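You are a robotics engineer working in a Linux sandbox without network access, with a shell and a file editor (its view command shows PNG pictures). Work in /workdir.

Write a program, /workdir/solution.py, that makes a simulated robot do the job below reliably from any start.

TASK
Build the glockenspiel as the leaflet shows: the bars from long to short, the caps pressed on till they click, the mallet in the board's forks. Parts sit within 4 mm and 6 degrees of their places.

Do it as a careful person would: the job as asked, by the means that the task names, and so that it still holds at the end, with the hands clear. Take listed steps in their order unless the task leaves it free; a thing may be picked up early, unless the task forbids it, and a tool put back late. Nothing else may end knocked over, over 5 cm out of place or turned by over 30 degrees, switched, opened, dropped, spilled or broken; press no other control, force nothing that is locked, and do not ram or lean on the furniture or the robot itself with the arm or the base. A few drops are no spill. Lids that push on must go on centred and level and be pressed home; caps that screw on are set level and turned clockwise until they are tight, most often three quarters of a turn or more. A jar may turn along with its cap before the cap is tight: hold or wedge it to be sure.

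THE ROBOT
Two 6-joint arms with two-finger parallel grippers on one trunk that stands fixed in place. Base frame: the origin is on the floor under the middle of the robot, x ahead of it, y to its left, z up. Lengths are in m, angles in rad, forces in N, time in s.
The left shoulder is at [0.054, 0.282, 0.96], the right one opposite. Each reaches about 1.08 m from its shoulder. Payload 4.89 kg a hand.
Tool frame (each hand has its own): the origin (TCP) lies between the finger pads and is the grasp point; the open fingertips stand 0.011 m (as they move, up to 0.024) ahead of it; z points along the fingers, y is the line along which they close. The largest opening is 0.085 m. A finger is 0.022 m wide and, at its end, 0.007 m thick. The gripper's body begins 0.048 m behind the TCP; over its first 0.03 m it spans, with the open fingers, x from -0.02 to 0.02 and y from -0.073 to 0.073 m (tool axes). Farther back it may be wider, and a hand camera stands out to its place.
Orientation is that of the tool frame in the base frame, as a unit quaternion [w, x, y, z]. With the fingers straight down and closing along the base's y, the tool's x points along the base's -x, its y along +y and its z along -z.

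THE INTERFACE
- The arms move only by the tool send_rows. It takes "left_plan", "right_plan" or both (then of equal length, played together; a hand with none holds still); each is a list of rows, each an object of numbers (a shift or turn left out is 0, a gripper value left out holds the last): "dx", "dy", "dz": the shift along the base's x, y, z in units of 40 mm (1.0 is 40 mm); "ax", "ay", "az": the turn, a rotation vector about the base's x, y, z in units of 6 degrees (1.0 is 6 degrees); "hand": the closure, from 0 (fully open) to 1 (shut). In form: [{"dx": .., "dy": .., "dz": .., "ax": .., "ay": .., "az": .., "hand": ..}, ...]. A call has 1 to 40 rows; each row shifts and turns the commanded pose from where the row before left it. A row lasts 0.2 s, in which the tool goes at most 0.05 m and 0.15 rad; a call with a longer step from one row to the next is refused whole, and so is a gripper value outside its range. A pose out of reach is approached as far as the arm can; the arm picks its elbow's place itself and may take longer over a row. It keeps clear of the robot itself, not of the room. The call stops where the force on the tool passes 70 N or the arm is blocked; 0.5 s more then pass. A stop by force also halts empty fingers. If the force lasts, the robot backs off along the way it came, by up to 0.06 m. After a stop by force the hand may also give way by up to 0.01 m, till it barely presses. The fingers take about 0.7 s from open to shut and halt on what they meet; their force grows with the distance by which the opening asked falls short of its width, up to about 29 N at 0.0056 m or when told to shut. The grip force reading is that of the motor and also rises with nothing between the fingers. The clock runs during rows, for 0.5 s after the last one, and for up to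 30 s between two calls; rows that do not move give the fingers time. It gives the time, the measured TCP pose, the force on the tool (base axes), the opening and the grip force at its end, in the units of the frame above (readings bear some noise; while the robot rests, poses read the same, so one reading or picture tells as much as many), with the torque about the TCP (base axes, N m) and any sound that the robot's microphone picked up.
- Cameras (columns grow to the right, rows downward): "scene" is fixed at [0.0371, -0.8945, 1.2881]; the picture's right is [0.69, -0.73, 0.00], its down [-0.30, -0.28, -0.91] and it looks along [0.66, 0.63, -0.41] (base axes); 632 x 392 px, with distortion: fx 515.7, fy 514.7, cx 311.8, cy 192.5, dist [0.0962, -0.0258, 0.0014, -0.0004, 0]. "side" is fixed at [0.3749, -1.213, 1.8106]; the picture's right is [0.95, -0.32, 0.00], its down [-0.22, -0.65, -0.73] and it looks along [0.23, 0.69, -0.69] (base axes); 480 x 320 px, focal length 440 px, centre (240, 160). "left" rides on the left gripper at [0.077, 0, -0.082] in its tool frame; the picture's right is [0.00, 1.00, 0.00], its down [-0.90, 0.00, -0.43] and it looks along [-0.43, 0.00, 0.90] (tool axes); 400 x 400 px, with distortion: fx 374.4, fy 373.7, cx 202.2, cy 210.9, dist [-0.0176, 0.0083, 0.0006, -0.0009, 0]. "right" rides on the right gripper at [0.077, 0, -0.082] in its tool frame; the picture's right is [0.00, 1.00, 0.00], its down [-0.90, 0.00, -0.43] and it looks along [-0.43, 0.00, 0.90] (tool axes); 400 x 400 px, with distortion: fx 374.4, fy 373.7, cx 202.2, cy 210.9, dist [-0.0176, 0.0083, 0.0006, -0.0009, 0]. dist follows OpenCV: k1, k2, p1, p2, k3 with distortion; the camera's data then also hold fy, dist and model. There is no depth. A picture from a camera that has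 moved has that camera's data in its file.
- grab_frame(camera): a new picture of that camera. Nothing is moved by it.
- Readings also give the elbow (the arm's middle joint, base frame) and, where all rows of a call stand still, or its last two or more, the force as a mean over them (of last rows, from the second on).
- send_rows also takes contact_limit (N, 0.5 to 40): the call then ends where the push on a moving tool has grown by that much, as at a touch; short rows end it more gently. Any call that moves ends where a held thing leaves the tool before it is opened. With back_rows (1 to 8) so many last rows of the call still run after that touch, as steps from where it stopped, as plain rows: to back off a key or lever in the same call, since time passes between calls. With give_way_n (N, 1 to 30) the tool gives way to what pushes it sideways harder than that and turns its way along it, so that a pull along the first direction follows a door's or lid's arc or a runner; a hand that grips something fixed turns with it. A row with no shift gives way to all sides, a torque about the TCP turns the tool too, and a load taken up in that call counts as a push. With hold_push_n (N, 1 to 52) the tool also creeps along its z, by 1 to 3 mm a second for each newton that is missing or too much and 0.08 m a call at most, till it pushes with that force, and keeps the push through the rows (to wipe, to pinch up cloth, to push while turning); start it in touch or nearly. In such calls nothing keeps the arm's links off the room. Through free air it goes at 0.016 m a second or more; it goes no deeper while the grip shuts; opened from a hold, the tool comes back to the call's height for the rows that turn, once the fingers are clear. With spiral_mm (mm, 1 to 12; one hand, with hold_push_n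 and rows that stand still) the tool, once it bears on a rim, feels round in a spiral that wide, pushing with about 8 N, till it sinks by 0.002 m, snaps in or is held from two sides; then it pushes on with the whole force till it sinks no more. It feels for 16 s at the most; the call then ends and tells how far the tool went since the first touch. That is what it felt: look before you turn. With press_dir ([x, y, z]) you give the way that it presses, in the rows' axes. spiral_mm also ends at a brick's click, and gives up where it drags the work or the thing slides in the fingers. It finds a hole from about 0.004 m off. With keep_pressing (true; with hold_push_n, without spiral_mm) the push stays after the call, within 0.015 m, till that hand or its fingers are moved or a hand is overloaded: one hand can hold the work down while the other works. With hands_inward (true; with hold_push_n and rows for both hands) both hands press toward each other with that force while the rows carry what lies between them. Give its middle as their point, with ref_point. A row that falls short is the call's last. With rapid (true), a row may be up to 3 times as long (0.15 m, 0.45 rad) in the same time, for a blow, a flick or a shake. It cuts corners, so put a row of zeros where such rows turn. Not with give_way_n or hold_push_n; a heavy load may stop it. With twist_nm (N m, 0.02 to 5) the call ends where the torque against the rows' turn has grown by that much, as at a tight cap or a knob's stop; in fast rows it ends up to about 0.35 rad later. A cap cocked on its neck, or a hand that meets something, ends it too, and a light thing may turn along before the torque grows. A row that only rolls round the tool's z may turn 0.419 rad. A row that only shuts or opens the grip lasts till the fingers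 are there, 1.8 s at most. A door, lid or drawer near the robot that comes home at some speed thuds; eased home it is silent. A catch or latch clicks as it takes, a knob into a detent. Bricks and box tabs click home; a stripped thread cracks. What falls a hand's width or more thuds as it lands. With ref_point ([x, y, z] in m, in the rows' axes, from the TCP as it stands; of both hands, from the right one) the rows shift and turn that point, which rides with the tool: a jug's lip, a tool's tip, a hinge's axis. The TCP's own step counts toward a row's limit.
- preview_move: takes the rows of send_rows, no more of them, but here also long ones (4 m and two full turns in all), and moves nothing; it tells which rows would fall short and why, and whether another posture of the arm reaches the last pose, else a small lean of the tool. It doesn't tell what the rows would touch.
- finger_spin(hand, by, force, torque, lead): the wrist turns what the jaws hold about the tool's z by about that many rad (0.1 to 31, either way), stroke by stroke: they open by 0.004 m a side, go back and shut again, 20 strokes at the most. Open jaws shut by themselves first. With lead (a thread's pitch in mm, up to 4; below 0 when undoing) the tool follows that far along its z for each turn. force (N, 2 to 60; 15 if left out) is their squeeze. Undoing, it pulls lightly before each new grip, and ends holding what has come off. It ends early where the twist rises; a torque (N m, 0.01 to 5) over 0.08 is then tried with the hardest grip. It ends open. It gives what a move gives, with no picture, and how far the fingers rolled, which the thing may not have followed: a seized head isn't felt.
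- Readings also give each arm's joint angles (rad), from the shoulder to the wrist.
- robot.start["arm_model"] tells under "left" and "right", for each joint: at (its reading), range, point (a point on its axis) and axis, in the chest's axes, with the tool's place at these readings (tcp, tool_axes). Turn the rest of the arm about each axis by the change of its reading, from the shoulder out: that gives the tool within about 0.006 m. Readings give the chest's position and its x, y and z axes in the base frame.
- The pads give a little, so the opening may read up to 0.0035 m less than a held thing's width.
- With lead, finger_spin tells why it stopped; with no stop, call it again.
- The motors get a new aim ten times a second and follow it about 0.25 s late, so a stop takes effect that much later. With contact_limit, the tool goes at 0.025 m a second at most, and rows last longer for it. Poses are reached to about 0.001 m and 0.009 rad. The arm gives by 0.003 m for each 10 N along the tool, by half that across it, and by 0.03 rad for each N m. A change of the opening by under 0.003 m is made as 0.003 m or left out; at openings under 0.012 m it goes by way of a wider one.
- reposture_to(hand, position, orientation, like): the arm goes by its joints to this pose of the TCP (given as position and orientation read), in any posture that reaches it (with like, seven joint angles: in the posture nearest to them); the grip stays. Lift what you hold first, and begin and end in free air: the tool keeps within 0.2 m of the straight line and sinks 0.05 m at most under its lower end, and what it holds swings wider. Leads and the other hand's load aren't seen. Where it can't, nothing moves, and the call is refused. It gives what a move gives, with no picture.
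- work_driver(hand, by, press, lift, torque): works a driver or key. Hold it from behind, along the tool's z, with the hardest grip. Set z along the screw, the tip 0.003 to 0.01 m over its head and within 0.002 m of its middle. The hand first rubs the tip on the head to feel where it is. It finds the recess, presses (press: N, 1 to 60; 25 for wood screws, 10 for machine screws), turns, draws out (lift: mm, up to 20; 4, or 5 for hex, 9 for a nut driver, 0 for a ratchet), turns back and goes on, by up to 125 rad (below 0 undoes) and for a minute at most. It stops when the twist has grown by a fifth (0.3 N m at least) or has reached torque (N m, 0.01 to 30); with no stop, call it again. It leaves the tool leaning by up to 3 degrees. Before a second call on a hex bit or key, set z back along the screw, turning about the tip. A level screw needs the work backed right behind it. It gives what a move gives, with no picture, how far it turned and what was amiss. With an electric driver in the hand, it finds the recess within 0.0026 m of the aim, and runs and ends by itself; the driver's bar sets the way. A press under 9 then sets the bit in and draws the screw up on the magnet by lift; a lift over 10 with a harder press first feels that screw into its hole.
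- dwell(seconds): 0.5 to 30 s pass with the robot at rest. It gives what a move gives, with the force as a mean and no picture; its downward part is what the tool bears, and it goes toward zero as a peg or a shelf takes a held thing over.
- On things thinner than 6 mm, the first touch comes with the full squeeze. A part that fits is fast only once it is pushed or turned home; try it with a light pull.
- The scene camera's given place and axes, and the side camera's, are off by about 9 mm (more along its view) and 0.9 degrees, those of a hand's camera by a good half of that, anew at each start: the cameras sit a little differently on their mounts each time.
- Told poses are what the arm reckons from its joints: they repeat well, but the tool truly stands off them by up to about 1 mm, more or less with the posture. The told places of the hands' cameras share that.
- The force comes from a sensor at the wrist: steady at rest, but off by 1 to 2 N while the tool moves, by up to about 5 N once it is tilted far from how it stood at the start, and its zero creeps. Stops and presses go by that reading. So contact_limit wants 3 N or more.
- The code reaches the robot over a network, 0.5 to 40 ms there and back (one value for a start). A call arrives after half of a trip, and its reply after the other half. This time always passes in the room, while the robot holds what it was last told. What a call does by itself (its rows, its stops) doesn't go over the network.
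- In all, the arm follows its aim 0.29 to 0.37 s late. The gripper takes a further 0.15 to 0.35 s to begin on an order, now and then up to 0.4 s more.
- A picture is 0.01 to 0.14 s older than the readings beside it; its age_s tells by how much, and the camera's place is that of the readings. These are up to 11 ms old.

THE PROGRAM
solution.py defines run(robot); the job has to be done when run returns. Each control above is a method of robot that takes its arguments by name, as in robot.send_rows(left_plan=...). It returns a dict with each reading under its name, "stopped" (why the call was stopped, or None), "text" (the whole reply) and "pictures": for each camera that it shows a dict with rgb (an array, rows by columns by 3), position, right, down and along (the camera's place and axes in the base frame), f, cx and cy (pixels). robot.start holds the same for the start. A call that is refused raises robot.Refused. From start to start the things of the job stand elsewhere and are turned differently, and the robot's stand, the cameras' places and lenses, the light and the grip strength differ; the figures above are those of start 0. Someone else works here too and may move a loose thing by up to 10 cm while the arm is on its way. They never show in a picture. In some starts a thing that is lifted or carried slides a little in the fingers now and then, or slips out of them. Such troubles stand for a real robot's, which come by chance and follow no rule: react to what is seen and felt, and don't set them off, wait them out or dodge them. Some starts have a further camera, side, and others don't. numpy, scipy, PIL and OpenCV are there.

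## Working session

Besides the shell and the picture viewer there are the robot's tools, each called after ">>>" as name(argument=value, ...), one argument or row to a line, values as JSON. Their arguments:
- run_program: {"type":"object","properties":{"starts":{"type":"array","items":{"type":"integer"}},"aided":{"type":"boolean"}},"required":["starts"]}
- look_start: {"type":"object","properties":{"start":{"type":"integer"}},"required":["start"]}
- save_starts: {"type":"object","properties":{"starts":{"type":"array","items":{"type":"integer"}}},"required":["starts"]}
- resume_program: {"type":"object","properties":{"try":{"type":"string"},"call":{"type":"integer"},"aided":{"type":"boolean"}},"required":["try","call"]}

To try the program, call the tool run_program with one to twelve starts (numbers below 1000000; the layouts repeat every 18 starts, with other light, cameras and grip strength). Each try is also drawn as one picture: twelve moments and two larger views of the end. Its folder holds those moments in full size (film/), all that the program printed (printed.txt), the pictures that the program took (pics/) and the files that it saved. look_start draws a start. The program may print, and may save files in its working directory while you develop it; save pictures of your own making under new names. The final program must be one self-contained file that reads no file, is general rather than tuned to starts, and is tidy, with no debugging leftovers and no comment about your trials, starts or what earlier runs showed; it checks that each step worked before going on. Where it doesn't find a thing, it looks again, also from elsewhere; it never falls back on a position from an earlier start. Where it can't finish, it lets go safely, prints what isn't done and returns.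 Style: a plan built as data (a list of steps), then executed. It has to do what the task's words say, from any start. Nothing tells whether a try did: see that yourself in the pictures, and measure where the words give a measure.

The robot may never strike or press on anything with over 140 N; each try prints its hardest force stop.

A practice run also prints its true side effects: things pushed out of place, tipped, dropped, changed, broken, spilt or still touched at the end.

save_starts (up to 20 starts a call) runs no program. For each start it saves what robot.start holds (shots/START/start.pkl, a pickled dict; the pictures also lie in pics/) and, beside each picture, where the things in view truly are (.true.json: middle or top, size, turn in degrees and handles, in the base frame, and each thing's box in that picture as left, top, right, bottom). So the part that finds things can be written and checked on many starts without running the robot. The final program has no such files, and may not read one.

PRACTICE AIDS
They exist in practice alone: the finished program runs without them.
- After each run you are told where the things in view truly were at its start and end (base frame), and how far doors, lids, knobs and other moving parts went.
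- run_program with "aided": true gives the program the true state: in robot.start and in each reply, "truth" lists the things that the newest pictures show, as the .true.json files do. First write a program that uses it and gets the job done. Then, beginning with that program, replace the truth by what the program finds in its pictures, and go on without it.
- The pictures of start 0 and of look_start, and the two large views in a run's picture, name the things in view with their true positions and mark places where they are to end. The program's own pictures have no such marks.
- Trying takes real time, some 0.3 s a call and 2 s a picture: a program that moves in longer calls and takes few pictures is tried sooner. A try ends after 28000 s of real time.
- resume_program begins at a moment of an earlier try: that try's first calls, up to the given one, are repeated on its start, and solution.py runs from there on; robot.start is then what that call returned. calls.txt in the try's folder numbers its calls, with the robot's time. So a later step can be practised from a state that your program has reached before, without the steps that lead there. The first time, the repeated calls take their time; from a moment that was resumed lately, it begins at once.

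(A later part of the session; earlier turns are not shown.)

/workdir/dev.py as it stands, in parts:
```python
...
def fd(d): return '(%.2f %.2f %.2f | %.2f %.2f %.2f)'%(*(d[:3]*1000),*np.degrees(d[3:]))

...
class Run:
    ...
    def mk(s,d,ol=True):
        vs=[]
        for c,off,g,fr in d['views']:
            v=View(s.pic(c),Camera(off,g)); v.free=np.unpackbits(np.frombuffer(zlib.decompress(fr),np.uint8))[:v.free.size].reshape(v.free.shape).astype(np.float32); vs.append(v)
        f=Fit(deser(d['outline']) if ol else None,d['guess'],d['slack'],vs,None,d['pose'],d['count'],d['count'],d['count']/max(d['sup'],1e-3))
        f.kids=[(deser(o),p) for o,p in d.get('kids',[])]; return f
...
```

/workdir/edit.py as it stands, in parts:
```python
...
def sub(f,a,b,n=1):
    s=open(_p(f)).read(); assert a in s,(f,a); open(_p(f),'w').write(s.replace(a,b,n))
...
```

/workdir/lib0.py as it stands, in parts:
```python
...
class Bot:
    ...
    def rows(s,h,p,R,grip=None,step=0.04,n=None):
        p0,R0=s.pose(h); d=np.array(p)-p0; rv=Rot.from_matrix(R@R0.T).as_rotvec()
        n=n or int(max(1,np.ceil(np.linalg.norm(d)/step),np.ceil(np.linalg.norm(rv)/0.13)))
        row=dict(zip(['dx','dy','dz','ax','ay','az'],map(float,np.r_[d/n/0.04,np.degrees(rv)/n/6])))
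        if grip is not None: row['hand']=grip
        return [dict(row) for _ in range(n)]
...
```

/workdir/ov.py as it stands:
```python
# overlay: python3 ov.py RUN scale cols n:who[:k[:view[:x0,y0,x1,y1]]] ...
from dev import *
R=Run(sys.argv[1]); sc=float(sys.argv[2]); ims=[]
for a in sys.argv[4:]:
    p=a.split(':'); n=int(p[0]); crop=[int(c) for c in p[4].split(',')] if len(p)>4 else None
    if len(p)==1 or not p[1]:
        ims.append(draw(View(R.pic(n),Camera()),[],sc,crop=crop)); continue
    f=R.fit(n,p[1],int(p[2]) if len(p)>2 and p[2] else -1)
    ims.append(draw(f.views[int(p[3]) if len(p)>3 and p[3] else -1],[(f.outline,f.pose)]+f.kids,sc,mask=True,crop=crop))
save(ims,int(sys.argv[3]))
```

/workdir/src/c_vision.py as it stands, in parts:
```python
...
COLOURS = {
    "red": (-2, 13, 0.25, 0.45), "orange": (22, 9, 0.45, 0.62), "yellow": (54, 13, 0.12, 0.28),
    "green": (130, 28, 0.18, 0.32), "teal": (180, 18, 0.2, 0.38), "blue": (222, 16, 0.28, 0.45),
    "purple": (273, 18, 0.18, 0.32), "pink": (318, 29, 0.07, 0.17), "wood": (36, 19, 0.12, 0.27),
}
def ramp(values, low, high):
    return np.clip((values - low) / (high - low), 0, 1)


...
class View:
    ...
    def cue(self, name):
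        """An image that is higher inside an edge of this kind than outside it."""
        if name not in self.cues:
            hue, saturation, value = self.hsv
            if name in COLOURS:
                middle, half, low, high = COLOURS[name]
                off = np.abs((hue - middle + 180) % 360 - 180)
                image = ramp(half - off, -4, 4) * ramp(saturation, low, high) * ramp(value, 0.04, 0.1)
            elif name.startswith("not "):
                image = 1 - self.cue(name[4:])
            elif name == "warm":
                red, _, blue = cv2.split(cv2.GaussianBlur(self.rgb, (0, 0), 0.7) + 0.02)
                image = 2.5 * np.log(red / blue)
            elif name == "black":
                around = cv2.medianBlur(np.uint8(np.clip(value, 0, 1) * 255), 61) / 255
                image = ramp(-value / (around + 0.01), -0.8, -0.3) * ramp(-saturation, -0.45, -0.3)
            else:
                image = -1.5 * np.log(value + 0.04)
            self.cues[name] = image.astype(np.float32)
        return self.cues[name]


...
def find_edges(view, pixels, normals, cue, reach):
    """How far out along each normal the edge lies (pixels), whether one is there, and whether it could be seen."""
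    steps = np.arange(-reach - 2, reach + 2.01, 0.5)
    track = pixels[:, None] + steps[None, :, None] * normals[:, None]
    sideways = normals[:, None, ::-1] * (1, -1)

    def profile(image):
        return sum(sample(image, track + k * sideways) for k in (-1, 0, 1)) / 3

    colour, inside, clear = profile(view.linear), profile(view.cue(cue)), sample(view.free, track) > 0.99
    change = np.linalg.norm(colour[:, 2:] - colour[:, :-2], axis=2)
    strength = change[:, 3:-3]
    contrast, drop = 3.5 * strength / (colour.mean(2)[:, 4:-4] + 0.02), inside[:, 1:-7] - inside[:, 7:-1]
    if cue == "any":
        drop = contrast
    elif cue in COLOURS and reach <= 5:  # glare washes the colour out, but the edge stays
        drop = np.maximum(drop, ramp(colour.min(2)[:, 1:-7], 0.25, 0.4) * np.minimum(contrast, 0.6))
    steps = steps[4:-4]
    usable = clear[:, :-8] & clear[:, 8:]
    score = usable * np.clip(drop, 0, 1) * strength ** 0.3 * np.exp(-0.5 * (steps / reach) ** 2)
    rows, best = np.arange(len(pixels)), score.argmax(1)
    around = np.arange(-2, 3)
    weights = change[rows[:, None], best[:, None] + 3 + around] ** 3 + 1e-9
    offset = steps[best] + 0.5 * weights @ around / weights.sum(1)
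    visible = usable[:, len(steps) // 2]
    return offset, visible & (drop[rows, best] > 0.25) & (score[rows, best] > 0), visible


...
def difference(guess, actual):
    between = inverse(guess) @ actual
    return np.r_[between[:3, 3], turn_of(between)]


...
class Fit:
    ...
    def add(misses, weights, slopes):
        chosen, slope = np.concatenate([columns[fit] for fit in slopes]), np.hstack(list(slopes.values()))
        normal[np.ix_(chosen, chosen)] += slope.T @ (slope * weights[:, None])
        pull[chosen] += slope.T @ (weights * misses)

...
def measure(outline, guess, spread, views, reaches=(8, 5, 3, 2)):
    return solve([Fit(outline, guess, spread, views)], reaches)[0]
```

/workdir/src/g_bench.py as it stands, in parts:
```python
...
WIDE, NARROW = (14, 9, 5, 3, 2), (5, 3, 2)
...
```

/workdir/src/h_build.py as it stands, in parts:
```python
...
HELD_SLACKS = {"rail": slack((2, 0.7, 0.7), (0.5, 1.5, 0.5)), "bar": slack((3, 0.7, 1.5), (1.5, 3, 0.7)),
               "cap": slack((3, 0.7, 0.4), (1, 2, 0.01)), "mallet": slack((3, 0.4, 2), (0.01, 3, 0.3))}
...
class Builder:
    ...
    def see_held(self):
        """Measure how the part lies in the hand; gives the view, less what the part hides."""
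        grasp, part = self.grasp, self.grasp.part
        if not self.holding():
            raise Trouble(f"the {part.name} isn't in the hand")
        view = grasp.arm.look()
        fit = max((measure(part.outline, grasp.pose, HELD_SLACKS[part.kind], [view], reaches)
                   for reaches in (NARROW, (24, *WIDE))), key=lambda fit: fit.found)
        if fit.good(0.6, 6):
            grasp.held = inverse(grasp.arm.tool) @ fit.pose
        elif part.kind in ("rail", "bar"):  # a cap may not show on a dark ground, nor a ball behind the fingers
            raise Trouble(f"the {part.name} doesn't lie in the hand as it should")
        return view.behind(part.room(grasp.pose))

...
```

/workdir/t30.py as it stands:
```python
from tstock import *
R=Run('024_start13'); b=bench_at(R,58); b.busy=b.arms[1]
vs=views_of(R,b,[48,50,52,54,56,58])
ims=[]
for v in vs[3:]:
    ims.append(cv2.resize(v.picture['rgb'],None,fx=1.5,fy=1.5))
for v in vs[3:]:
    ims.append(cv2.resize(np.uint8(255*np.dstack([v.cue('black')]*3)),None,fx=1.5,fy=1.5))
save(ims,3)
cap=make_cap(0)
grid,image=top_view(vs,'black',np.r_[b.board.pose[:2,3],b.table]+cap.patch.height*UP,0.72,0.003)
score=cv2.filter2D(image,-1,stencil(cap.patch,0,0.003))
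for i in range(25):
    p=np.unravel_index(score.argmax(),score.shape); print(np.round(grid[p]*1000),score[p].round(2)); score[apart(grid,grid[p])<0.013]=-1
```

View /workdir/v/a.png

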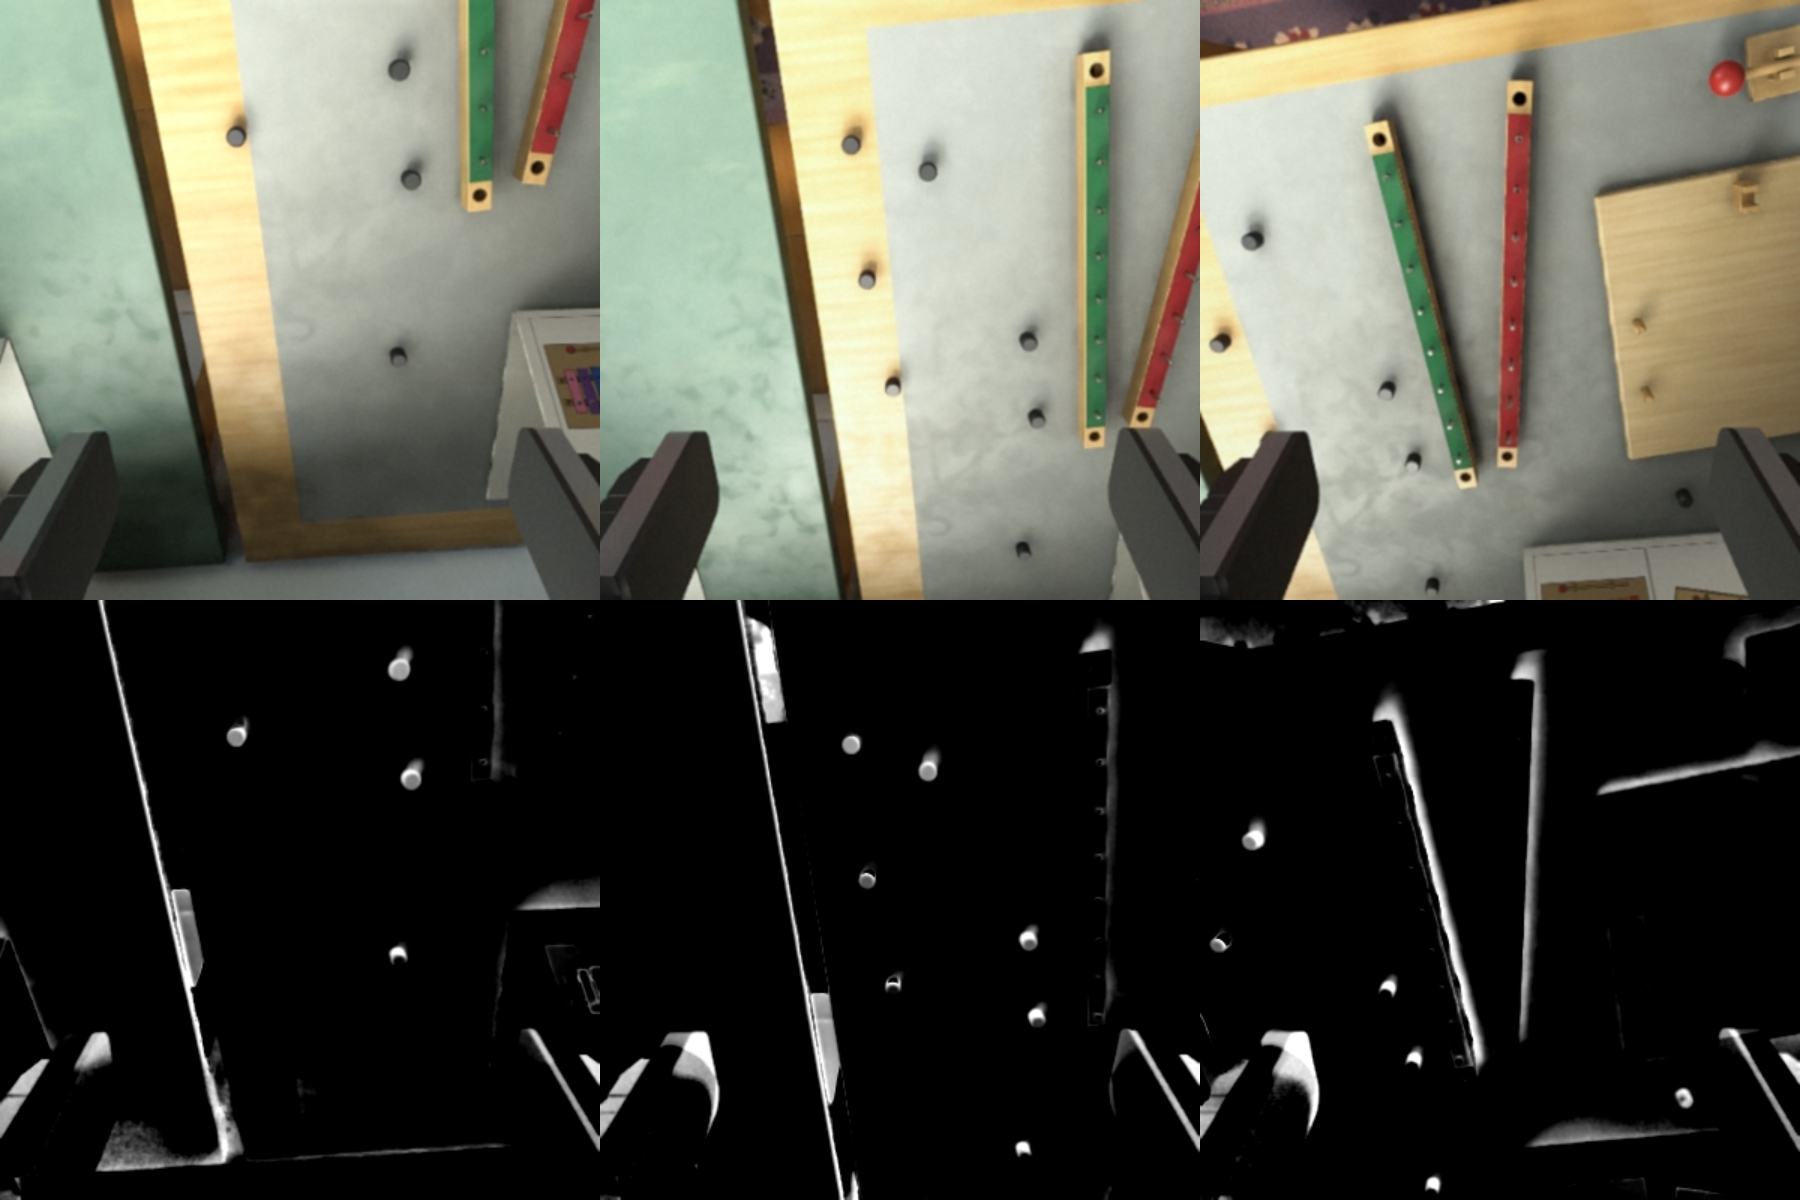

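```bash
cd /workdir && awk '/STEP fit the orange/,/STEP fit the yellow/' runs/024_start25/log.txt | cut -c1-150 | sed -n 1,75p; python3 ov.py 024_start25 1.5 3 133:see_held 135:see_held 141:see_held 156:see_held 166:see_held 177:see_held
```

```text
STEP fit the orange bar after #121
plan orange bar (854.9 304.5 731.2|y1.3 t0.0) left lean 15 cant -0 x -3 open 41 turns 0 0 0.1s
   #122 travel l n7  t201 [852.4 304.7 807.8] F [0.9, -0.2, -0.6] w40.8   
  fit confirm orange bar [123] (855.1 304.1 731.2|y1.2 t0.0) d (0.24 -0.41 0.10|-0.00 -0.01 -0.02) sup 0.99 n188
   #124 grab l n1  t202 [852.4 304.3 785.4] F [0.4, 0.5, -0.7] w40.8   
   #125 grab l n1 {'contact_limit': 5.0} t204 [853.  303.3 755.5] F [0.7, 0.1, -0.3] w40.8   
   #126 grab l n1  t205 [853.  303.3 755.5] F [0.8, 0.2, -0.6] w24.8   
  fit see_held orange bar [127] (855.0 304.5 731.2|y1.2 t0.1) d (-0.11 0.39 0.03|-0.03 -0.09 -0.02) sup 0.98 n148
  fit see_held orange bar [127] (855.0 304.4 731.3|y1.2 t0.1) d (-0.15 0.39 0.03|-0.03 -0.10 -0.02) sup 0.98 n148
   #128 travel l n3  t206 [853.1 303.4 806.8] F [0.8, 0.0, -1.5] w24.8   
   #129 travel l n11  t209 [806.7  76.4 823.8] F [0.9, 0.6, -1.1] w24.8   
  fit see_held orange bar [130] (808.6 77.2 799.9|y-1.1 t0.2) d (-0.01 -0.23 0.32|0.13 -0.10 0.09) sup 0.89 n136
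  fit see_held orange bar [130] (805.8 77.4 800.5|y-1.0 t0.4) d (-2.79 -0.11 0.93|0.08 -0.62 0.20) sup 0.80 n121
  track 4 [130] (790.3 -2.9 719.1|y-91.0 t0.0) d (0.01 -0.06 -0.05|0.05 -0.00 -0.01) sup 0.93
   #131 settle l n2  t211 [807.7  76.8 797. ] F [0.4, 0.5, -0.9] w24.8   
   #132 settle l n4  t212 [807.6  76.5 796.4] F [0.4, 0.6, -1.0] w24.8   
  fit see_held orange bar [133] (809.4 77.2 772.0|y-1.1 t0.2) d (-0.18 -0.16 -0.45|0.09 0.08 -0.01) sup 0.77 n122
  fit see_held orange bar [133] (805.9 78.2 777.2|y-1.6 t2.9) d (-3.61 0.79 4.72|-0.44 2.85 -0.42) sup 0.74 n123
  track 4 [130, 133] (790.3 -2.9 719.0|y-91.0 t0.0) d (-0.01 0.06 -0.12|0.04 0.01 0.01) sup 0.94
   #134 settle l n1  t214 [810.2  75.2 791.7] F [0.2, 0.0, -1.0] w24.8   
  fit see_held orange bar [135] (812.5 76.3 768.0|y-0.7 t2.5) d (3.04 -0.61 -4.39|0.46 -2.56 0.35) sup 0.76 n119
  fit see_held orange bar [135] (805.3 77.8 775.8|y-1.3 t1.3) d (-4.16 0.76 3.34|-0.00 1.17 -0.24) sup 0.68 n104
  track 4 [130, 135] (790.3 -2.9 719.1|y-91.0 t0.1) d (0.00 -0.06 -0.05|0.06 0.04 0.01) sup 0.94
   #136 settle l n1  t215 [807.4  76.4 795.4] F [0.6, 0.0, -1.3] w24.8   
   #137 settle l n4  t216 [807.9  76.2 795.5] F [0.5, 0.3, -1.1] w24.8   
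  fit see_held orange bar [138] (809.9 77.1 771.5|y-0.8 t0.2) d (0.78 -0.07 -0.22|0.00 -0.35 0.09) sup 0.75 n120
  fit see_held orange bar [138] (806.1 78.2 777.2|y-1.2 t3.0) d (-3.01 0.99 5.46|-0.59 2.72 -0.37) sup 0.72 n118
  track 4 [130, 138] (790.3 -2.9 719.1|y-91.0 t0.0) d (0.01 0.02 -0.06|0.04 0.02 0.00) sup 0.94
   #139 settle l n1  t218 [810.   74.9 790.5] F [0.4, 0.7, -0.9] w24.8   
   #140 lower l n1 {'contact_limit': 5.0} t219 [809.9  74.9 787.5] F [0.0, 0.4, 0.9] w24.8 the force on the tool changed   
  fit see_held orange bar [141] (812.2 76.0 764.4|y-0.9 t3.8) d (2.96 -0.85 -4.75|0.76 -3.31 0.24) sup 0.78 n121
  fit see_held orange bar [141] (804.6 77.8 773.6|y-1.6 t1.1) d (-4.51 0.75 4.49|0.16 1.52 -0.52) sup 0.69 n105
   #142 travel l n2  t220 [810.2  74.9 809.3] F [0.9, 0.7, -1.8] w24.8   
   #143 travel l n3  t221 [807.9  76.9 823.7] F [0.6, 0.2, -1.4] w24.8   
  fit see_held orange bar [144] (809.0 77.7 800.3|y-0.9 t0.3) d (0.27 -0.09 -0.19|0.19 -0.15 0.08) sup 0.91 n138
  fit see_held orange bar [144] (809.0 77.7 800.3|y-0.9 t0.3) d (0.28 -0.09 -0.20|0.17 -0.16 0.08) sup 0.91 n138
  track 4 [144] (790.2 -2.8 719.0|y-91.0 t0.0) d (-0.11 -0.13 -0.15|0.05 -0.01 -0.02) sup 0.93
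   #145 settle l n2  t223 [808.9  76.2 795.3] F [0.5, 0.3, -0.6] w24.8   
   #146 settle l n4  t224 [808.   75.8 795. ] F [0.6, 0.7, -0.9] w24.8   
   #147 settle l n4  t226 [808.8  76.7 795.2] F [0.2, 0.6, -0.9] w24.8   
   #148 settle l n4  t227 [808.2  76.4 795.7] F [0.8, 0.0, -0.8] w24.8   
  fit see_held orange bar [149] (809.9 77.0 771.6|y-1.0 t0.5) d (0.64 -0.07 -0.70|0.10 -0.31 0.06) sup 0.80 n126
  fit see_held orange bar [149] (806.0 78.3 778.1|y-1.7 t3.1) d (-3.24 1.16 5.77|-0.36 3.28 -0.53) sup 0.75 n123
  track 4 [144, 149] (790.0 -2.8 719.2|y-90.9 t0.0) d (0.06 -0.11 0.04|0.02 0.03 0.03) sup 0.94
   #150 settle l n2  t228 [810.2  75.6 789.5] F [0.3, 0.3, -0.6] w24.8   
   #151 settle l n4  t230 [810.8  75.  789.6] F [0.9, 0.2, -1.0] w24.8   
   #152 settle l n4  t232 [810.8  74.9 789.8] F [0.7, 0.2, -1.1] w24.8   
   #153 settle l n4  t233 [810.   75.6 789.7] F [0.9, 0.7, -1.1] w24.8   
   #154 settle l n4  t234 [810.   75.4 789.8] F [0.7, 0.3, -0.6] w24.8   
   #155 settle l n4  t236 [810.4  75.2 789.6] F [0.9, 0.6, -0.9] w24.8   
  fit see_held orange bar [156] (810.1 77.2 770.1|y-0.9 t1.3) d (0.89 0.02 -1.78|-0.12 -1.08 0.11) sup 0.53 n92
  fit see_held orange bar [156] (803.7 78.2 775.3|y-1.3 t0.9) d (-5.48 0.92 3.37|-0.22 0.95 -0.23) sup 0.69 n97
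  track 4 [144, 156] (790.2 -2.7 718.8|y-90.9 t0.1) d (-0.14 0.18 -0.30|0.01 0.07 0.04) sup 0.94
   #157 settle l n1  t238 [815.7  74.4 788. ] F [0.9, 0.7, 2.3] w24.8   
   #158 settle l n4  t239 [816.   74.2 787.9] F [-0.3, 1.6, 3.7] w24.8   
   #159 settle l n4  t240 [815.8  74.3 787.8] F [0.2, 1.7, 5.2] w24.8   
  fit see_held orange bar [160] (807.3 77.3 775.1|y-1.1 t1.0) d (-1.97 -0.17 1.72|-0.05 1.03 -0.15) sup 0.66 n93
  fit see_held orange bar [160] (809.2 77.2 774.8|y-1.1 t1.3) d (-0.12 -0.21 1.43|-0.08 1.34 -0.18) sup 0.67 n98
  track 4 [144, 160] (790.3 -2.7 718.9|y-90.9 t0.0) d (0.04 0.03 -0.19|0.03 0.02 -0.04) sup 0.94
   #161 settle l n1  t242 [815.4  74.2 787.5] F [-2.5, 0.8, 9.7] w24.8   
   #162 lower l n1 {'contact_limit': 5.0} t243 [815.9  74.2 787.6] F [0.3, 0.0, 0.9] w24.8 the force on the tool changed   
  fit see_held orange bar [163] (809.4 77.0 774.4|y-1.1 t1.1) d (-0.25 -0.09 -0.00|0.06 1.60 0.04) sup 0.63 n97
  fit see_held orange bar [163] (809.8 77.0 774.4|y-1.1 t1.2) d (0.16 -0.10 0.02|0.10 1.73 0.01) sup 0.64 n97
   #164 travel l n1  t244 [815.7  74.2 806.8] F [0.7, 0.4, -1.5] w24.8   
   #165 travel l n3  t245 [816.7  74.3 813.5] F [1.0, 0.8, -1.5] w24.8   
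  fit see_held orange bar [166] (808.9 77.5 801.9|y-1.3 t1.3) d (-1.52 0.36 1.71|-0.40 1.06 -0.15) sup 0.54 n85
  fit see_held orange bar [166] (814.3 75.7 794.4|y-0.8 t3.2) d (3.90 -1.28 -5.79|0.03 -3.30 0.31) sup 0.68 n98
  track 4 [166] (790.2 -2.7 719.0|y-91.0 t0.0) d (0.01 -0.05 -0.10|0.02 0.01 -0.10) sup 0.95
   #167 settle l n2  t247 [813.9  75.6 791. ] F [0.9, 0.4, -0.8] w24.8   
   #168 settle l n4  t248 [813.8  75.5 791.2] F [0.4, 0.4, -0.7] w24.8   
   #169 settle l n4  t250 [814.9  76.1 790.6] F [0.8, 0.6, -0.9] w24.8   
   #170 settle l n4  t251 [814.3  75.5 791.3] F [0.8, 0.3, -0.9] w24.8   
  fit see_held orange bar [171] (811.3 77.2 771.8|y-0.7 t0.3) d (0.59 0.19 -0.62|0.18 -0.44 0.29) sup 0.47 n77
  fit see_held orange bar [171] (806.0 78.0 775.8|y-1.0 t1.3) d (-4.76 0.91 3.35|-0.03 0.98 0.04) sup 0.69 n95
  track 4 [166, 171] (790.1 -2.9 719.3|y-91.0 t0.0) d (0.13 -0.13 0.16|-0.02 0.04 0.03) sup 0.94
```

```bash
cd /workdir && python3 ov.py 024_start25 1.5 3 133 133:see_held:0 133:see_held:1 127:see_held 149:see_held:0 149:see_held:1
```

```text
(no output)
```

View /workdir/v/a.png

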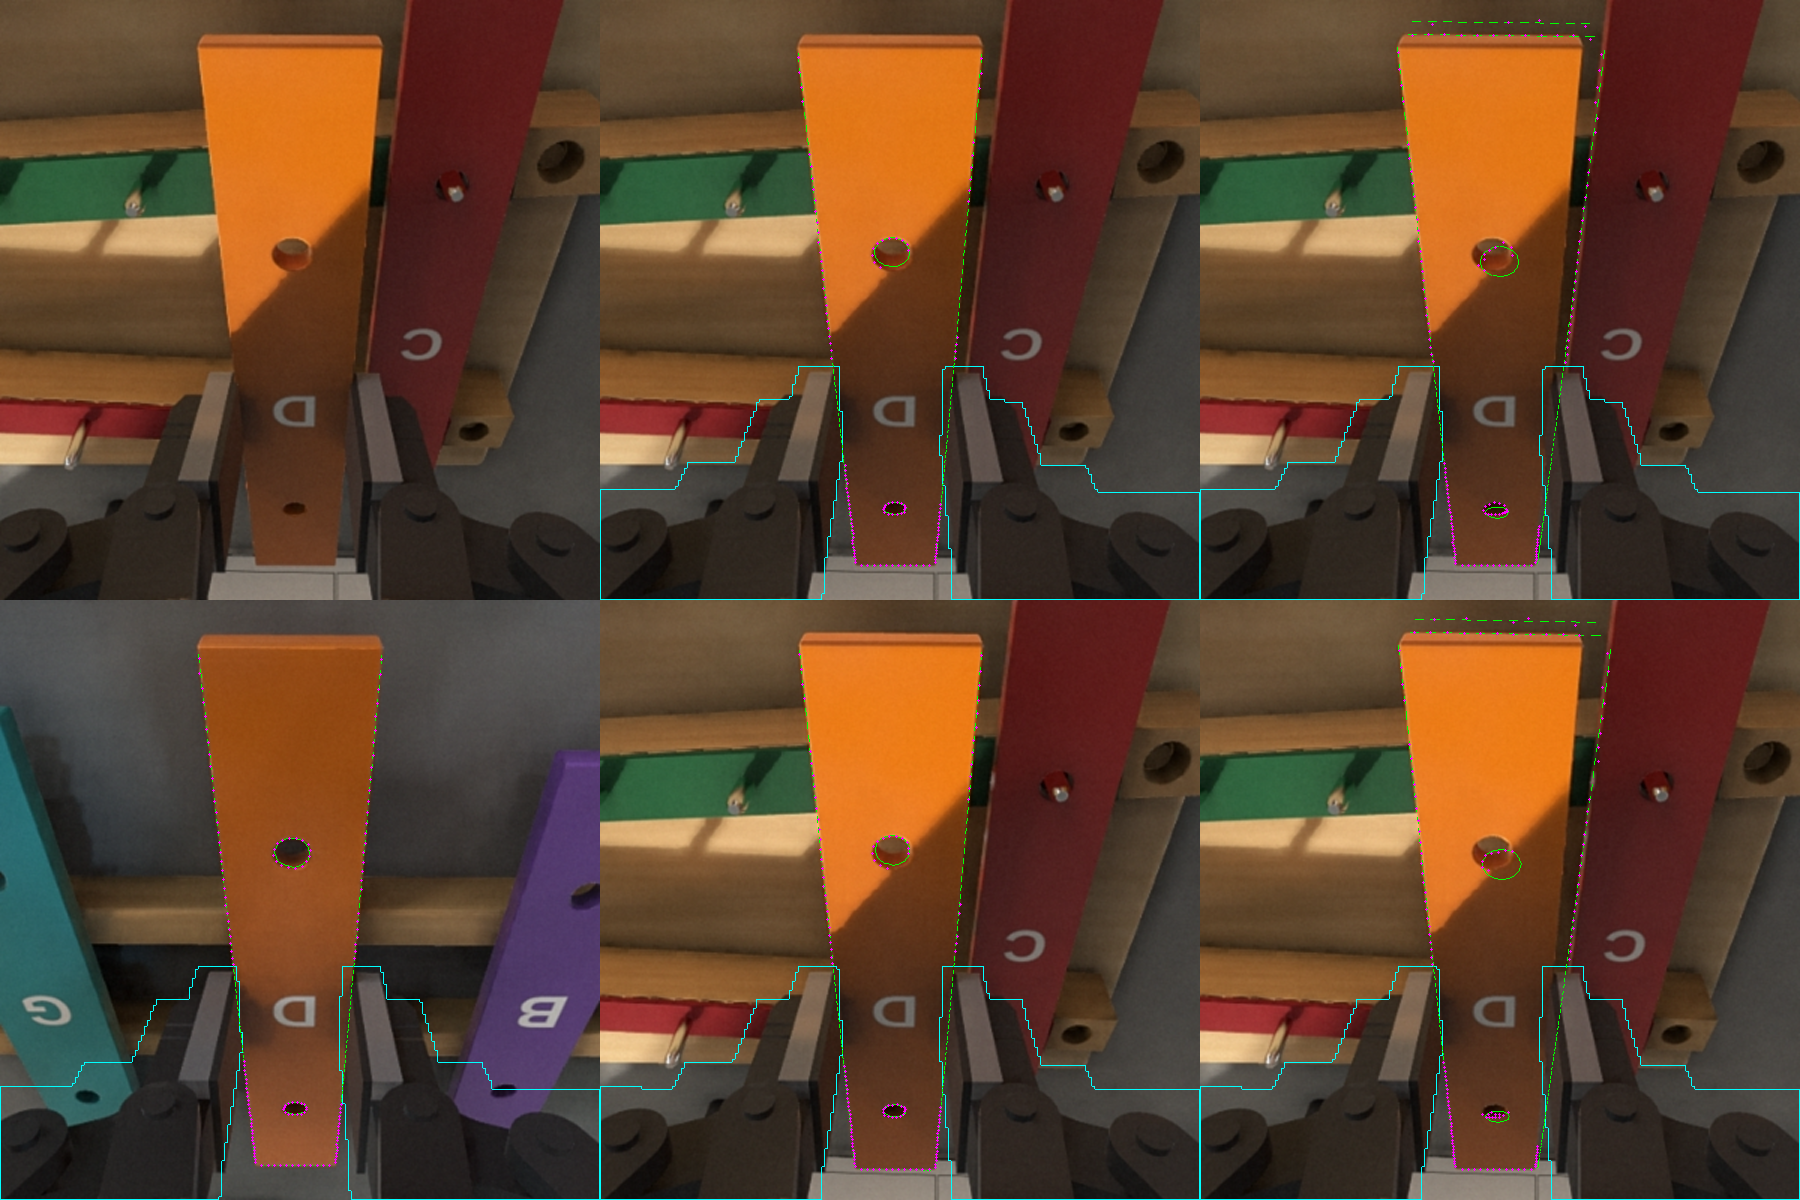

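```bash
cd /workdir && cat edit.py && python3 - <<'E'
from edit import *
sub('src/c_vision.py','''    elif cue in COLOURS and reach <= 5:  # glare washes the colour out, but the edge stays
        drop = np.maximum(drop, ramp(colour.min(2)[:, 1:-7], 0.25, 0.4) * np.minimum(contrast, 0.6))
''','''    elif cue in COLOURS and reach <= 5:  # the edge stays where glare washes the colour out, or the ground shares it
        own = np.maximum(inside, ramp(colour.min(2), 0.25, 0.4))[:, 1:-7]
        drop = np.maximum(drop, own * np.minimum(contrast, 0.6))
''')
sub('src/c_vision.py','''                around = cv2.medianBlur(np.uint8(np.clip(value, 0, 1) * 255), 61) / 255
                image = ramp(-value / (around + 0.01), -0.8, -0.3) * ramp(-saturation, -0.45, -0.3)
''','''                shade = value / (cv2.medianBlur(np.uint8(np.clip(value, 0, 1) * 255), 61) / 255 + 0.01)
                image = ramp(-shade, -0.8, -0.3) * ramp(-saturation * shade, -0.27, -0.17)
''')
sub('src/h_build.py','''        fit = max((measure(part.outline, grasp.pose, HELD_SLACKS[part.kind], [view], reaches)
                   for reaches in (NARROW, (24, *WIDE))), key=lambda fit: fit.found)
''','''        stayed, slid = (measure(part.outline, grasp.pose, HELD_SLACKS[part.kind], [view], reaches)
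                        for reaches in (NARROW, (24, *WIDE)))
        fit = slid if slid.support > stayed.support + 0.04 and slid.found > stayed.found else stayed
''')
E
cat > treg.py <<'E'
# regression of recorded see_held / confirm fits: python3 treg.py RUN...
from dev import *
for name in sys.argv[1:]:
    R=Run(name); seen=set(); rows=[]
    for d in R.fits:
        if d['who']!='see_held' or d['n'] in seen: continue
        seen.add(d['n']); olds=[e for e in R.fits if e['n']==d['n'] and e['who']=='see_held']
        f=R.mk(d); a,b=(measure(f.outline,f.guess,f.slack,f.views,r) for r in (NARROW,(24,*WIDE)))
        new=b if b.support>a.support+0.04 and b.found>a.found else a
        old=max(olds,key=lambda e:e['count']); df=difference(old['pose'],new.pose)
        rows.append((d['name'].split()[-1] if 'cap' not in d['name'] else 'cap',old['sup'],new.support))
        if np.abs(df[:3]).max()>0.0007: print(name,d['n'],d['name'],'old',fd(difference(f.guess,old['pose'])),'%.2f'%old['sup'],'new',fd(new.off),'%.2f'%new.support,'AB %.2f %.2f'%(a.support,b.support))
    print(name,{k:np.round(np.mean([r[1:] for r in rows if r[0]==k],0),2).tolist() for k in ('rail','bar','cap','mallet')})
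E
python3 t30.py | head -14; timeout 550 python3 treg.py 024_start25 024_start15 024_start11 024_start36 024_start24
```

```text
def _p(f): return '/workdir/src/'+f+('' if f.endswith('.py') else '.py')
def sub(f,a,b,n=1):
    s=open(_p(f)).read(); assert a in s,(f,a); open(_p(f),'w').write(s.replace(a,b,n))
def cut(f,a,b,new):
    s=open(_p(f)).read(); i=s.index(a); j=s.index(b,i) if b else len(s); open(_p(f),'w').write(s[:i]+new+s[j:])
[1017. -272.  726.] 0.65
[954. -35. 726.] 0.64
[ 672. -335.  726.] 0.58
[ 879. -260.  726.] 0.56
[ 807. -266.  726.] 0.55
[ 651. -386.  726.] 0.53
[ 594. -437.  726.] 0.49
[ 594. -122.  726.] 0.48
[1170. -440.  726.] 0.47
[ 624. -437.  726.] 0.45
[ 840. -377.  726.] 0.45
[ 603. -221.  726.] 0.44
[1026. -443.  726.] 0.44
[ 579. -437.  726.] 0.44
024_start25 133 orange bar old (-3.61 0.79 4.72 | -0.44 2.85 -0.42) 0.74 new (-0.18 -0.16 -0.45 | 0.09 0.08 -0.01) 0.77 AB 0.77 0.74
024_start25 160 orange bar old (-0.12 -0.21 1.43 | -0.08 1.34 -0.18) 0.67 new (-1.97 -0.17 1.72 | -0.05 1.03 -0.15) 0.66 AB 0.66 0.67
024_start25 173 orange bar old (-2.20 0.41 2.36 | 0.12 1.22 -0.14) 0.64 new (-3.04 0.42 2.49 | 0.14 1.09 -0.14) 0.64 AB 0.64 0.64
024_start25 {'rail': [0.96, 0.96], 'bar': [0.84, 0.84], 'cap': [0.92, 0.92], 'mallet': [0.94, 0.94]}
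024_start15 396 cap 3 old (1.05 2.06 0.04 | -0.56 -0.12 -0.00) 0.78 new (1.46 0.80 0.01 | -0.16 0.05 -0.00) 0.79 AB 0.79 0.78
024_start15 466 cap 6 old (0.64 1.96 -0.01 | -0.46 -0.01 -0.00) 0.87 new (0.82 1.07 0.01 | -0.20 -0.02 0.00) 1.00 AB 1.00 0.87
024_start15 {'rail': [0.96, 0.96], 'bar': [0.97, 0.97], 'cap': [0.93, 0.93], 'mallet': [1.0, 1.0]}
024_start11 238 pink bar old (-1.15 0.54 0.98 | -0.29 0.89 -0.31) 0.90 new (0.52 0.11 -0.93 | 0.19 -0.27 0.02) 0.87 AB 0.87 0.90
024_start11 {'rail': [1.0, 1.0], 'bar': [0.95, 0.95], 'cap': [0.93, 0.93], 'mallet': [1.0, 1.0]}
024_start36 {'rail': [0.98, 0.98], 'bar': [0.96, 0.96], 'cap': [0.95, 0.95], 'mallet': [1.0, 1.0]}
024_start24 {'rail': [0.98, 0.97], 'bar': [0.98, 0.98], 'cap': [0.88, 0.88], 'mallet': [0.99, 0.99]}Traceback (most recent call last):
  File "<stdin>", line 2, in <module>
  File "/workdir/edit.py", line 3, in sub
    s=open(_p(f)).read(); assert a in s,(f,a); open(_p(f),'w').write(s.replace(a,b,n))
      ~~~~^^^^^^^
FileNotFoundError: [Errno 2] No such file or directory: '/workdir/src/src/c_vision.py'
```

```bash
cd /workdir && python3 - <<'E'
from edit import *
sub('c_vision','''    elif cue in COLOURS and reach <= 5:  # glare washes the colour out, but the edge stays
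        drop = np.maximum(drop, ramp(colour.min(2)[:, 1:-7], 0.25, 0.4) * np.minimum(contrast, 0.6))
''','''    elif cue in COLOURS and reach <= 5:  # the edge stays where glare washes the colour out, or the ground shares it
        own = np.maximum(inside, ramp(colour.min(2), 0.25, 0.4))[:, 1:-7]
        drop = np.maximum(drop, own * np.minimum(contrast, 0.6))
''')
sub('c_vision','''                around = cv2.medianBlur(np.uint8(np.clip(value, 0, 1) * 255), 61) / 255
                image = ramp(-value / (around + 0.01), -0.8, -0.3) * ramp(-saturation, -0.45, -0.3)
''','''                shade = value / (cv2.medianBlur(np.uint8(np.clip(value, 0, 1) * 255), 61) / 255 + 0.01)
                image = ramp(-shade, -0.8, -0.3) * ramp(-saturation * shade, -0.27, -0.17)
''')
sub('h_build','''        fit = max((measure(part.outline, grasp.pose, HELD_SLACKS[part.kind], [view], reaches)
                   for reaches in (NARROW, (24, *WIDE))), key=lambda fit: fit.found)
''','''        stayed, slid = (measure(part.outline, grasp.pose, HELD_SLACKS[part.kind], [view], reaches)
                        for reaches in (NARROW, (24, *WIDE)))
        fit = slid if slid.support > stayed.support + 0.04 and slid.found > stayed.found else stayed
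''')
E
python3 t30.py | head -24; timeout 550 python3 treg.py 024_start25 024_start15 024_start11 024_start36 024_start24
```

```text
[1017. -272.  726.] 0.65
[954. -35. 726.] 0.64
[ 672. -335.  726.] 0.58
[ 879. -260.  726.] 0.56
[ 807. -266.  726.] 0.55
[ 651. -386.  726.] 0.54
[ 747. -386.  726.] 0.54
[ 840. -377.  726.] 0.52
[ 567. -443.  726.] 0.51
[1170. -440.  726.] 0.51
[ 594. -122.  726.] 0.47
[ 603. -221.  726.] 0.44
[1029. -443.  726.] 0.42
[ 825. -443.  726.] 0.42
[ 627. -440.  726.] 0.4
[ 927. -443.  726.] 0.4
[ 903. -443.  726.] 0.4
[ 594. -437.  726.] 0.39
[1230. -452.  726.] 0.39
[1107. -443.  726.] 0.39
[1044. -443.  726.] 0.39
[ 942. -443.  726.] 0.39
[ 882. -443.  726.] 0.39
[ 840. -443.  726.] 0.38
024_start25 133 orange bar old (-3.61 0.79 4.72 | -0.44 2.85 -0.42) 0.74 new (0.00 -0.15 -0.63 | 0.10 -0.01 0.02) 0.93 AB 0.93 0.76
024_start25 141 orange bar old (2.96 -0.85 -4.75 | 0.76 -3.31 0.24) 0.78 new (-4.46 0.75 4.45 | 0.18 1.50 -0.53) 0.75 AB 0.64 0.75
024_start25 160 orange bar old (-0.12 -0.21 1.43 | -0.08 1.34 -0.18) 0.67 new (-1.88 -0.16 1.68 | 0.02 1.03 -0.14) 0.74 AB 0.74 0.74
024_start25 224 orange bar old (1.99 -0.73 -2.81 | 0.16 -1.76 0.30) 0.68 new (-3.09 0.42 3.41 | 0.17 1.40 -0.20) 0.70 AB 0.60 0.70
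024_start25 {'rail': [0.96, 0.96], 'bar': [0.84, 0.89], 'cap': [0.92, 0.92], 'mallet': [0.94, 0.94]}
024_start15 199 orange bar old (-1.18 0.15 1.17 | -0.17 0.86 -0.35) 0.94 new (0.32 -0.09 -0.21 | -0.01 0.05 -0.20) 0.98 AB 0.98 0.93
024_start15 396 cap 3 old (1.05 2.06 0.04 | -0.56 -0.12 -0.00) 0.78 new (1.46 0.80 0.01 | -0.16 0.05 -0.00) 0.79 AB 0.79 0.78
024_start15 466 cap 6 old (0.64 1.96 -0.01 | -0.46 -0.01 -0.00) 0.87 new (0.82 1.07 0.01 | -0.20 -0.02 0.00) 1.00 AB 1.00 0.87
024_start15 {'rail': [0.96, 0.96], 'bar': [0.97, 0.98], 'cap': [0.93, 0.93], 'mallet': [1.0, 1.0]}
024_start11 238 pink bar old (-1.15 0.54 0.98 | -0.29 0.89 -0.31) 0.90 new (0.51 0.11 -0.92 | 0.19 -0.26 0.02) 0.91 AB 0.91 0.90
024_start11 {'rail': [1.0, 1.0], 'bar': [0.95, 0.96], 'cap': [0.93, 0.93], 'mallet': [1.0, 1.0]}
024_start36 {'rail': [0.98, 0.98], 'bar': [0.96, 0.97], 'cap': [0.95, 0.95], 'mallet': [1.0, 1.0]}
024_start24 {'rail': [0.98, 0.98], 'bar': [0.98, 0.99], 'cap': [0.88, 0.88], 'mallet': [0.99, 0.99]}
```

```bash
cd /workdir && grep -h "camera (" runs/024_*/log.txt; awk '/STEP fit the red rail/,/STEP fit the red bar/' runs/024_start15/log.txt | grep -v "settle\|travel" | cut -c1-140 | head -60
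```

```text
  camera (-0.83 0.76 -1.81|-0.01 0.45 0.50) [0.95189005 0.9978071  1.0564102 ]
  camera (-1.99 -1.82 -2.84|-0.17 -0.09 0.16) [0.97979796 0.9935275  1.0295359 ]
  camera (3.94 -0.83 -0.07|-0.19 -0.02 -0.48) [1.0086956  0.99795496 0.99425286]
  camera (-0.36 -5.20 3.75|0.07 0.09 0.10) [0.9813519 1.        1.0220386]
  camera (0.75 3.37 -5.10|0.01 0.18 -0.39) [0.9754902 0.9828432 1.046448 ]
  camera (-1.68 -3.49 -2.70|-0.55 -0.22 0.42) [0.98484844 0.9701493  1.05      ]
  camera (-1.60 -1.84 -8.34|-0.04 0.14 0.14) [0.9532164  0.98173517 1.0699301 ]
  camera (0.26 -3.14 -1.78|-0.24 -0.46 -0.79) [0.9473684  0.98611116 1.073593  ]
  camera (1.84 0.15 4.99|-0.03 -0.10 0.07) [0.94174755 0.9885057  1.0770974 ]
  camera (-3.11 1.54 -1.35|-0.09 0.26 0.08) [0.9544513 0.989899  1.0592593]
  camera (-3.35 -3.20 -2.20|-0.26 0.15 0.09) [0.9380531  0.98591554 1.0839329 ]
  camera (1.12 0.98 -9.10|0.40 0.18 -0.80) [0.9689923  0.98467433 1.0463768 ]
  camera (2.26 1.60 -2.53|-0.64 0.04 -0.32) [0.95323426 0.99047625 1.0619048 ]
  camera (1.04 -4.67 4.82|0.13 -0.15 -0.35) [0.8991228 0.9867725 1.1437908]
  camera (2.55 -1.40 21.23|0.09 0.47 0.53) [0.93617016 1.         1.0727272 ]
  camera (-0.88 -0.24 5.89|-0.52 0.05 0.07) [0.9304029 1.0050505 1.074074 ]
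STEP fit the red rail after #57
plan red rail (802.4 -319.7 725.6|y-2.2 t1.5) right lean 10 cant -0 x -33 open 32 turns 0 180 0.1s
  fit confirm red rail [60] (800.1 -319.9 725.2|y-2.3 t1.5) d (-2.35 -0.26 -0.45|0.00 0.00 -0.09) sup 0.86 n249
  fit confirm red rail [60] (804.2 -320.0 720.8|y-2.1 t1.1) d (4.26 0.00 -4.30|0.11 -0.86 0.13) sup 0.99 n284
   #61 grab r n1  t116 [ 771.5 -320.3  784.2] F [0.7, 0.4, 1.0] w32.0   
   #62 grab r n1 {'contact_limit': 5.0} t118 [ 771.7 -319.1  753.2] F [0.4, 0.5, 0.1] w32.0   
   #63 grab r n1  t120 [ 771.6 -319.1  753.2] F [0.2, 0.3, -0.2] w16.0   
  fit see_held red rail [64] (804.0 -318.2 720.7|y-1.4 t1.3) d (-0.26 1.74 -0.15|-0.40 0.89 0.71) sup 0.16 n25
  fit see_held red rail [64] (804.4 -317.6 721.2|y-2.7 t0.9) d (0.07 2.35 0.38|-0.20 -0.18 -0.61) sup 0.95 n127
  fit see_held red rail [67] (897.6 -219.1 849.1|y71.5 t0.0) d (1.01 -0.54 -0.04|-0.06 0.03 0.14) sup 0.99 n130
  fit see_held red rail [67] (897.6 -219.1 849.1|y71.6 t0.1) d (1.03 -0.53 -0.03|-0.04 0.01 0.14) sup 0.99 n130
  track 1 [67] (881.9 -94.0 720.6|y-105.2 t0.0) d (0.87 -0.01 0.29|-0.02 0.01 0.01) sup 0.95
  fit see_held red rail [73] (935.0 -108.2 752.2|y71.6 t0.3) d (0.16 0.21 0.28|-0.03 -0.19 0.09) sup 0.98 n130
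  fit see_held red rail [73] (935.0 -108.2 752.2|y71.6 t0.3) d (0.17 0.21 0.29|-0.03 -0.19 0.09) sup 0.98 n130
  track 1 [67, 73] (881.4 -93.7 720.3|y-105.3 t0.1) d (-0.19 -0.53 -0.00|0.01 0.06 -0.12) sup 0.93
   #74 lower r n1 {'contact_limit': 5.0} t135 [ 926.3 -141.8  776.5] F [-0.4, -0.1, -0.9] w16.0 the force on the tool changed   
  fit see_held red rail [75] (934.9 -108.9 744.9|y71.7 t0.4) d (-0.02 0.07 0.03|0.07 -0.07 0.02) sup 0.99 n130
  fit see_held red rail [75] (934.9 -108.9 744.9|y71.6 t0.3) d (-0.03 0.06 0.02|0.07 -0.06 0.02) sup 0.99 n129
  fit see_held red rail [78] (895.7 -220.1 849.0|y71.7 t0.2) d (-0.09 0.10 -0.04|0.07 0.11 0.03) sup 1.00 n131
  fit see_held red rail [78] (895.7 -220.2 849.0|y71.7 t0.2) d (-0.10 0.10 -0.04|0.07 0.11 0.03) sup 1.00 n130
  track 1 [78] (882.0 -94.1 720.7|y-105.1 t0.0) d (0.22 0.69 0.34|-0.03 0.00 0.16) sup 0.95
  fit see_held red rail [86] (935.6 -108.4 752.1|y71.7 t0.2) d (0.17 0.02 0.14|-0.08 -0.27 0.11) sup 1.00 n130
  fit see_held red rail [86] (935.6 -108.4 752.1|y71.7 t0.2) d (0.19 0.02 0.14|-0.08 -0.28 0.11) sup 1.00 n130
  track 1 [78, 86] (881.8 -93.8 720.4|y-105.2 t0.1) d (-0.17 -0.35 0.11|-0.01 0.06 -0.13) sup 0.98
  fit see_held red rail [93] (934.8 -108.6 751.6|y71.6 t0.2) d (-0.41 0.33 -0.22|0.02 0.04 -0.02) sup 1.00 n133
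  fit see_held red rail [93] (934.8 -108.6 751.6|y71.6 t0.2) d (-0.42 0.33 -0.21|0.02 0.04 -0.02) sup 1.00 n133
  track 1 [78, 93] (881.3 -93.6 720.3|y-105.3 t0.0) d (-0.05 -0.50 -0.06|0.02 0.04 -0.03) sup 0.77
   #94 lower r n1 {'contact_limit': 5.0} t160 [ 926.4 -141.1  762.4] F [-0.9, -1.6, 2.0] w16.0   
  fit see_held red rail [95] (935.1 -107.4 730.6|y71.7 t0.9) d (1.28 -0.24 0.11|-0.05 -0.74 0.02) sup 0.99 n127
  fit see_held red rail [95] (935.5 -106.3 730.3|y71.8 t1.5) d (2.43 -0.29 -0.15|-0.17 -1.32 0.07) sup 0.97 n126
   #96 release r n1  t161 [ 926.3 -141.2  761.4] F [-0.2, 0.2, 0.2] w22.8   
   #97 release r n4  t162 [ 926.7 -141.2  812.3] F [-0.2, -0.2, -0.1] w22.8   
  track 2 [98] (882.5 -91.2 720.3|y-105.3 t0.0) d (-2.69 0.50 0.02|0.00 0.02 -0.01) sup 0.97
  seated red rail [98] (-0.25 -0.05 -1.31|-0.23 1.23 0.28) sup 0.96 n275
STEP fit the green rail after #98
plan green rail (848.3 -370.7 719.7|y1.8 t0.0) right lean 5 cant -0 x -1 open 32 turns 0 180 0.1s
  fit confirm green rail [100] (848.7 -370.6 720.2|y1.5 t0.0) d (0.40 -0.00 -0.16|0.00 -0.02 -0.24) sup 0.97 n263
   #101 grab r n1  t166 [ 847.5 -370.4  782.1] F [0.5, 0.0, 0.3] w32.0   
   #102 grab r n1 {'contact_limit': 5.0} t168 [ 846.8 -371.4  752.3] F [1.0, 0.1, 0.4] w32.0   
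   #103 grab r n1  t170 [ 846.9 -371.4  752.2] F [-0.4, 0.3, 3.2] w16.0   
  fit see_held green rail [104] (847.8 -369.0 721.7|y1.7 t0.4) d (-0.89 1.63 1.54|-0.28 -0.25 0.13) sup 0.73 n88
  fit see_held green rail [104] (850.1 -368.9 720.2|y1.3 t1.2) d (1.50 1.75 0.06|-0.25 -1.18 -0.22) sup 0.95 n123
  fit see_held green rail [107] (834.5 -215.6 851.1|y77.9 t0.7) d (-0.96 -0.65 1.05|0.28 1.03 -0.18) sup 0.94 n112
  fit see_held green rail [107] (834.5 -215.6 851.1|y77.9 t0.7) d (-0.97 -0.66 1.06|0.28 1.03 -0.18) sup 0.94 n112
  track 2 [107] (882.0 -94.4 720.9|y-105.2 t0.0) d (3.19 0.41 0.60|0.01 -0.00 0.11) sup 0.94
  fit see_held green rail [115] (862.3 -89.4 752.5|y78.0 t0.5) d (0.43 0.22 -0.00|0.10 -0.20 -0.04) sup 0.94 n112
  fit see_held green rail [115] (862.3 -89.3 752.5|y78.0 t0.5) d (0.43 0.22 -0.01|0.11 -0.19 -0.04) sup 0.93 n111
  track 2 [107, 115] (881.9 -94.3 720.8|y-105.1 t0.0) d (0.01 -0.15 0.49|-0.02 -0.02 0.08) sup 0.90
  fit see_held green rail [122] (862.8 -89.5 752.7|y77.9 t0.2) d (-0.04 0.09 0.28|0.13 0.00 -0.12) sup 0.96 n114
  fit see_held green rail [122] (862.8 -89.5 752.8|y77.9 t0.2) d (-0.09 0.08 0.32|0.10 0.01 -0.12) sup 0.96 n114
  track 2 [107, 122] (881.9 -94.3 720.8|y-105.1 t0.0) d (-0.01 0.05 0.45|-0.01 -0.03 -0.02) sup 0.91
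  fit see_held green rail [125] (863.1 -89.3 751.4|y78.1 t0.3) d (-0.09 -0.07 -0.19|0.11 -0.00 -0.03) sup 0.94 n113
  fit see_held green rail [125] (863.1 -89.3 751.3|y78.1 t0.3) d (-0.09 -0.07 -0.20|0.11 0.01 -0.03) sup 0.94 n113
  track 2 [107, 125] (881.9 -94.3 720.8|y-105.1 t0.0) d (0.01 -0.02 0.43|-0.01 -0.04 0.01) sup 0.90
   #126 lower r n1 {'contact_limit': 5.0} t200 [865.  -91.5 776.9] F [0.5, 0.5, -0.8] w16.0 the force on the tool changed   
  fit see_held green rail [127] (863.2 -89.1 745.9|y78.3 t0.3) d (-0.34 0.32 -0.12|0.04 -0.21 0.06) sup 0.93 n114
  fit see_held green rail [127] (863.2 -89.1 745.9|y78.3 t0.3) d (-0.33 0.33 -0.13|0.05 -0.21 0.07) sup 0.94 n114
  fit see_held green rail [130] (831.6 -221.3 851.8|y78.4 t0.5) d (-0.27 -0.20 0.06|0.09 0.28 0.05) sup 0.94 n114
  fit see_held green rail [130] (831.6 -221.3 851.8|y78.4 t0.5) d (-0.25 -0.20 0.05|0.09 0.29 0.05) sup 0.94 n114
  track 2 [130] (881.9 -94.3 720.8|y-105.2 t0.0) d (-0.07 -0.04 0.43|0.00 0.01 -0.04) sup 0.96
```

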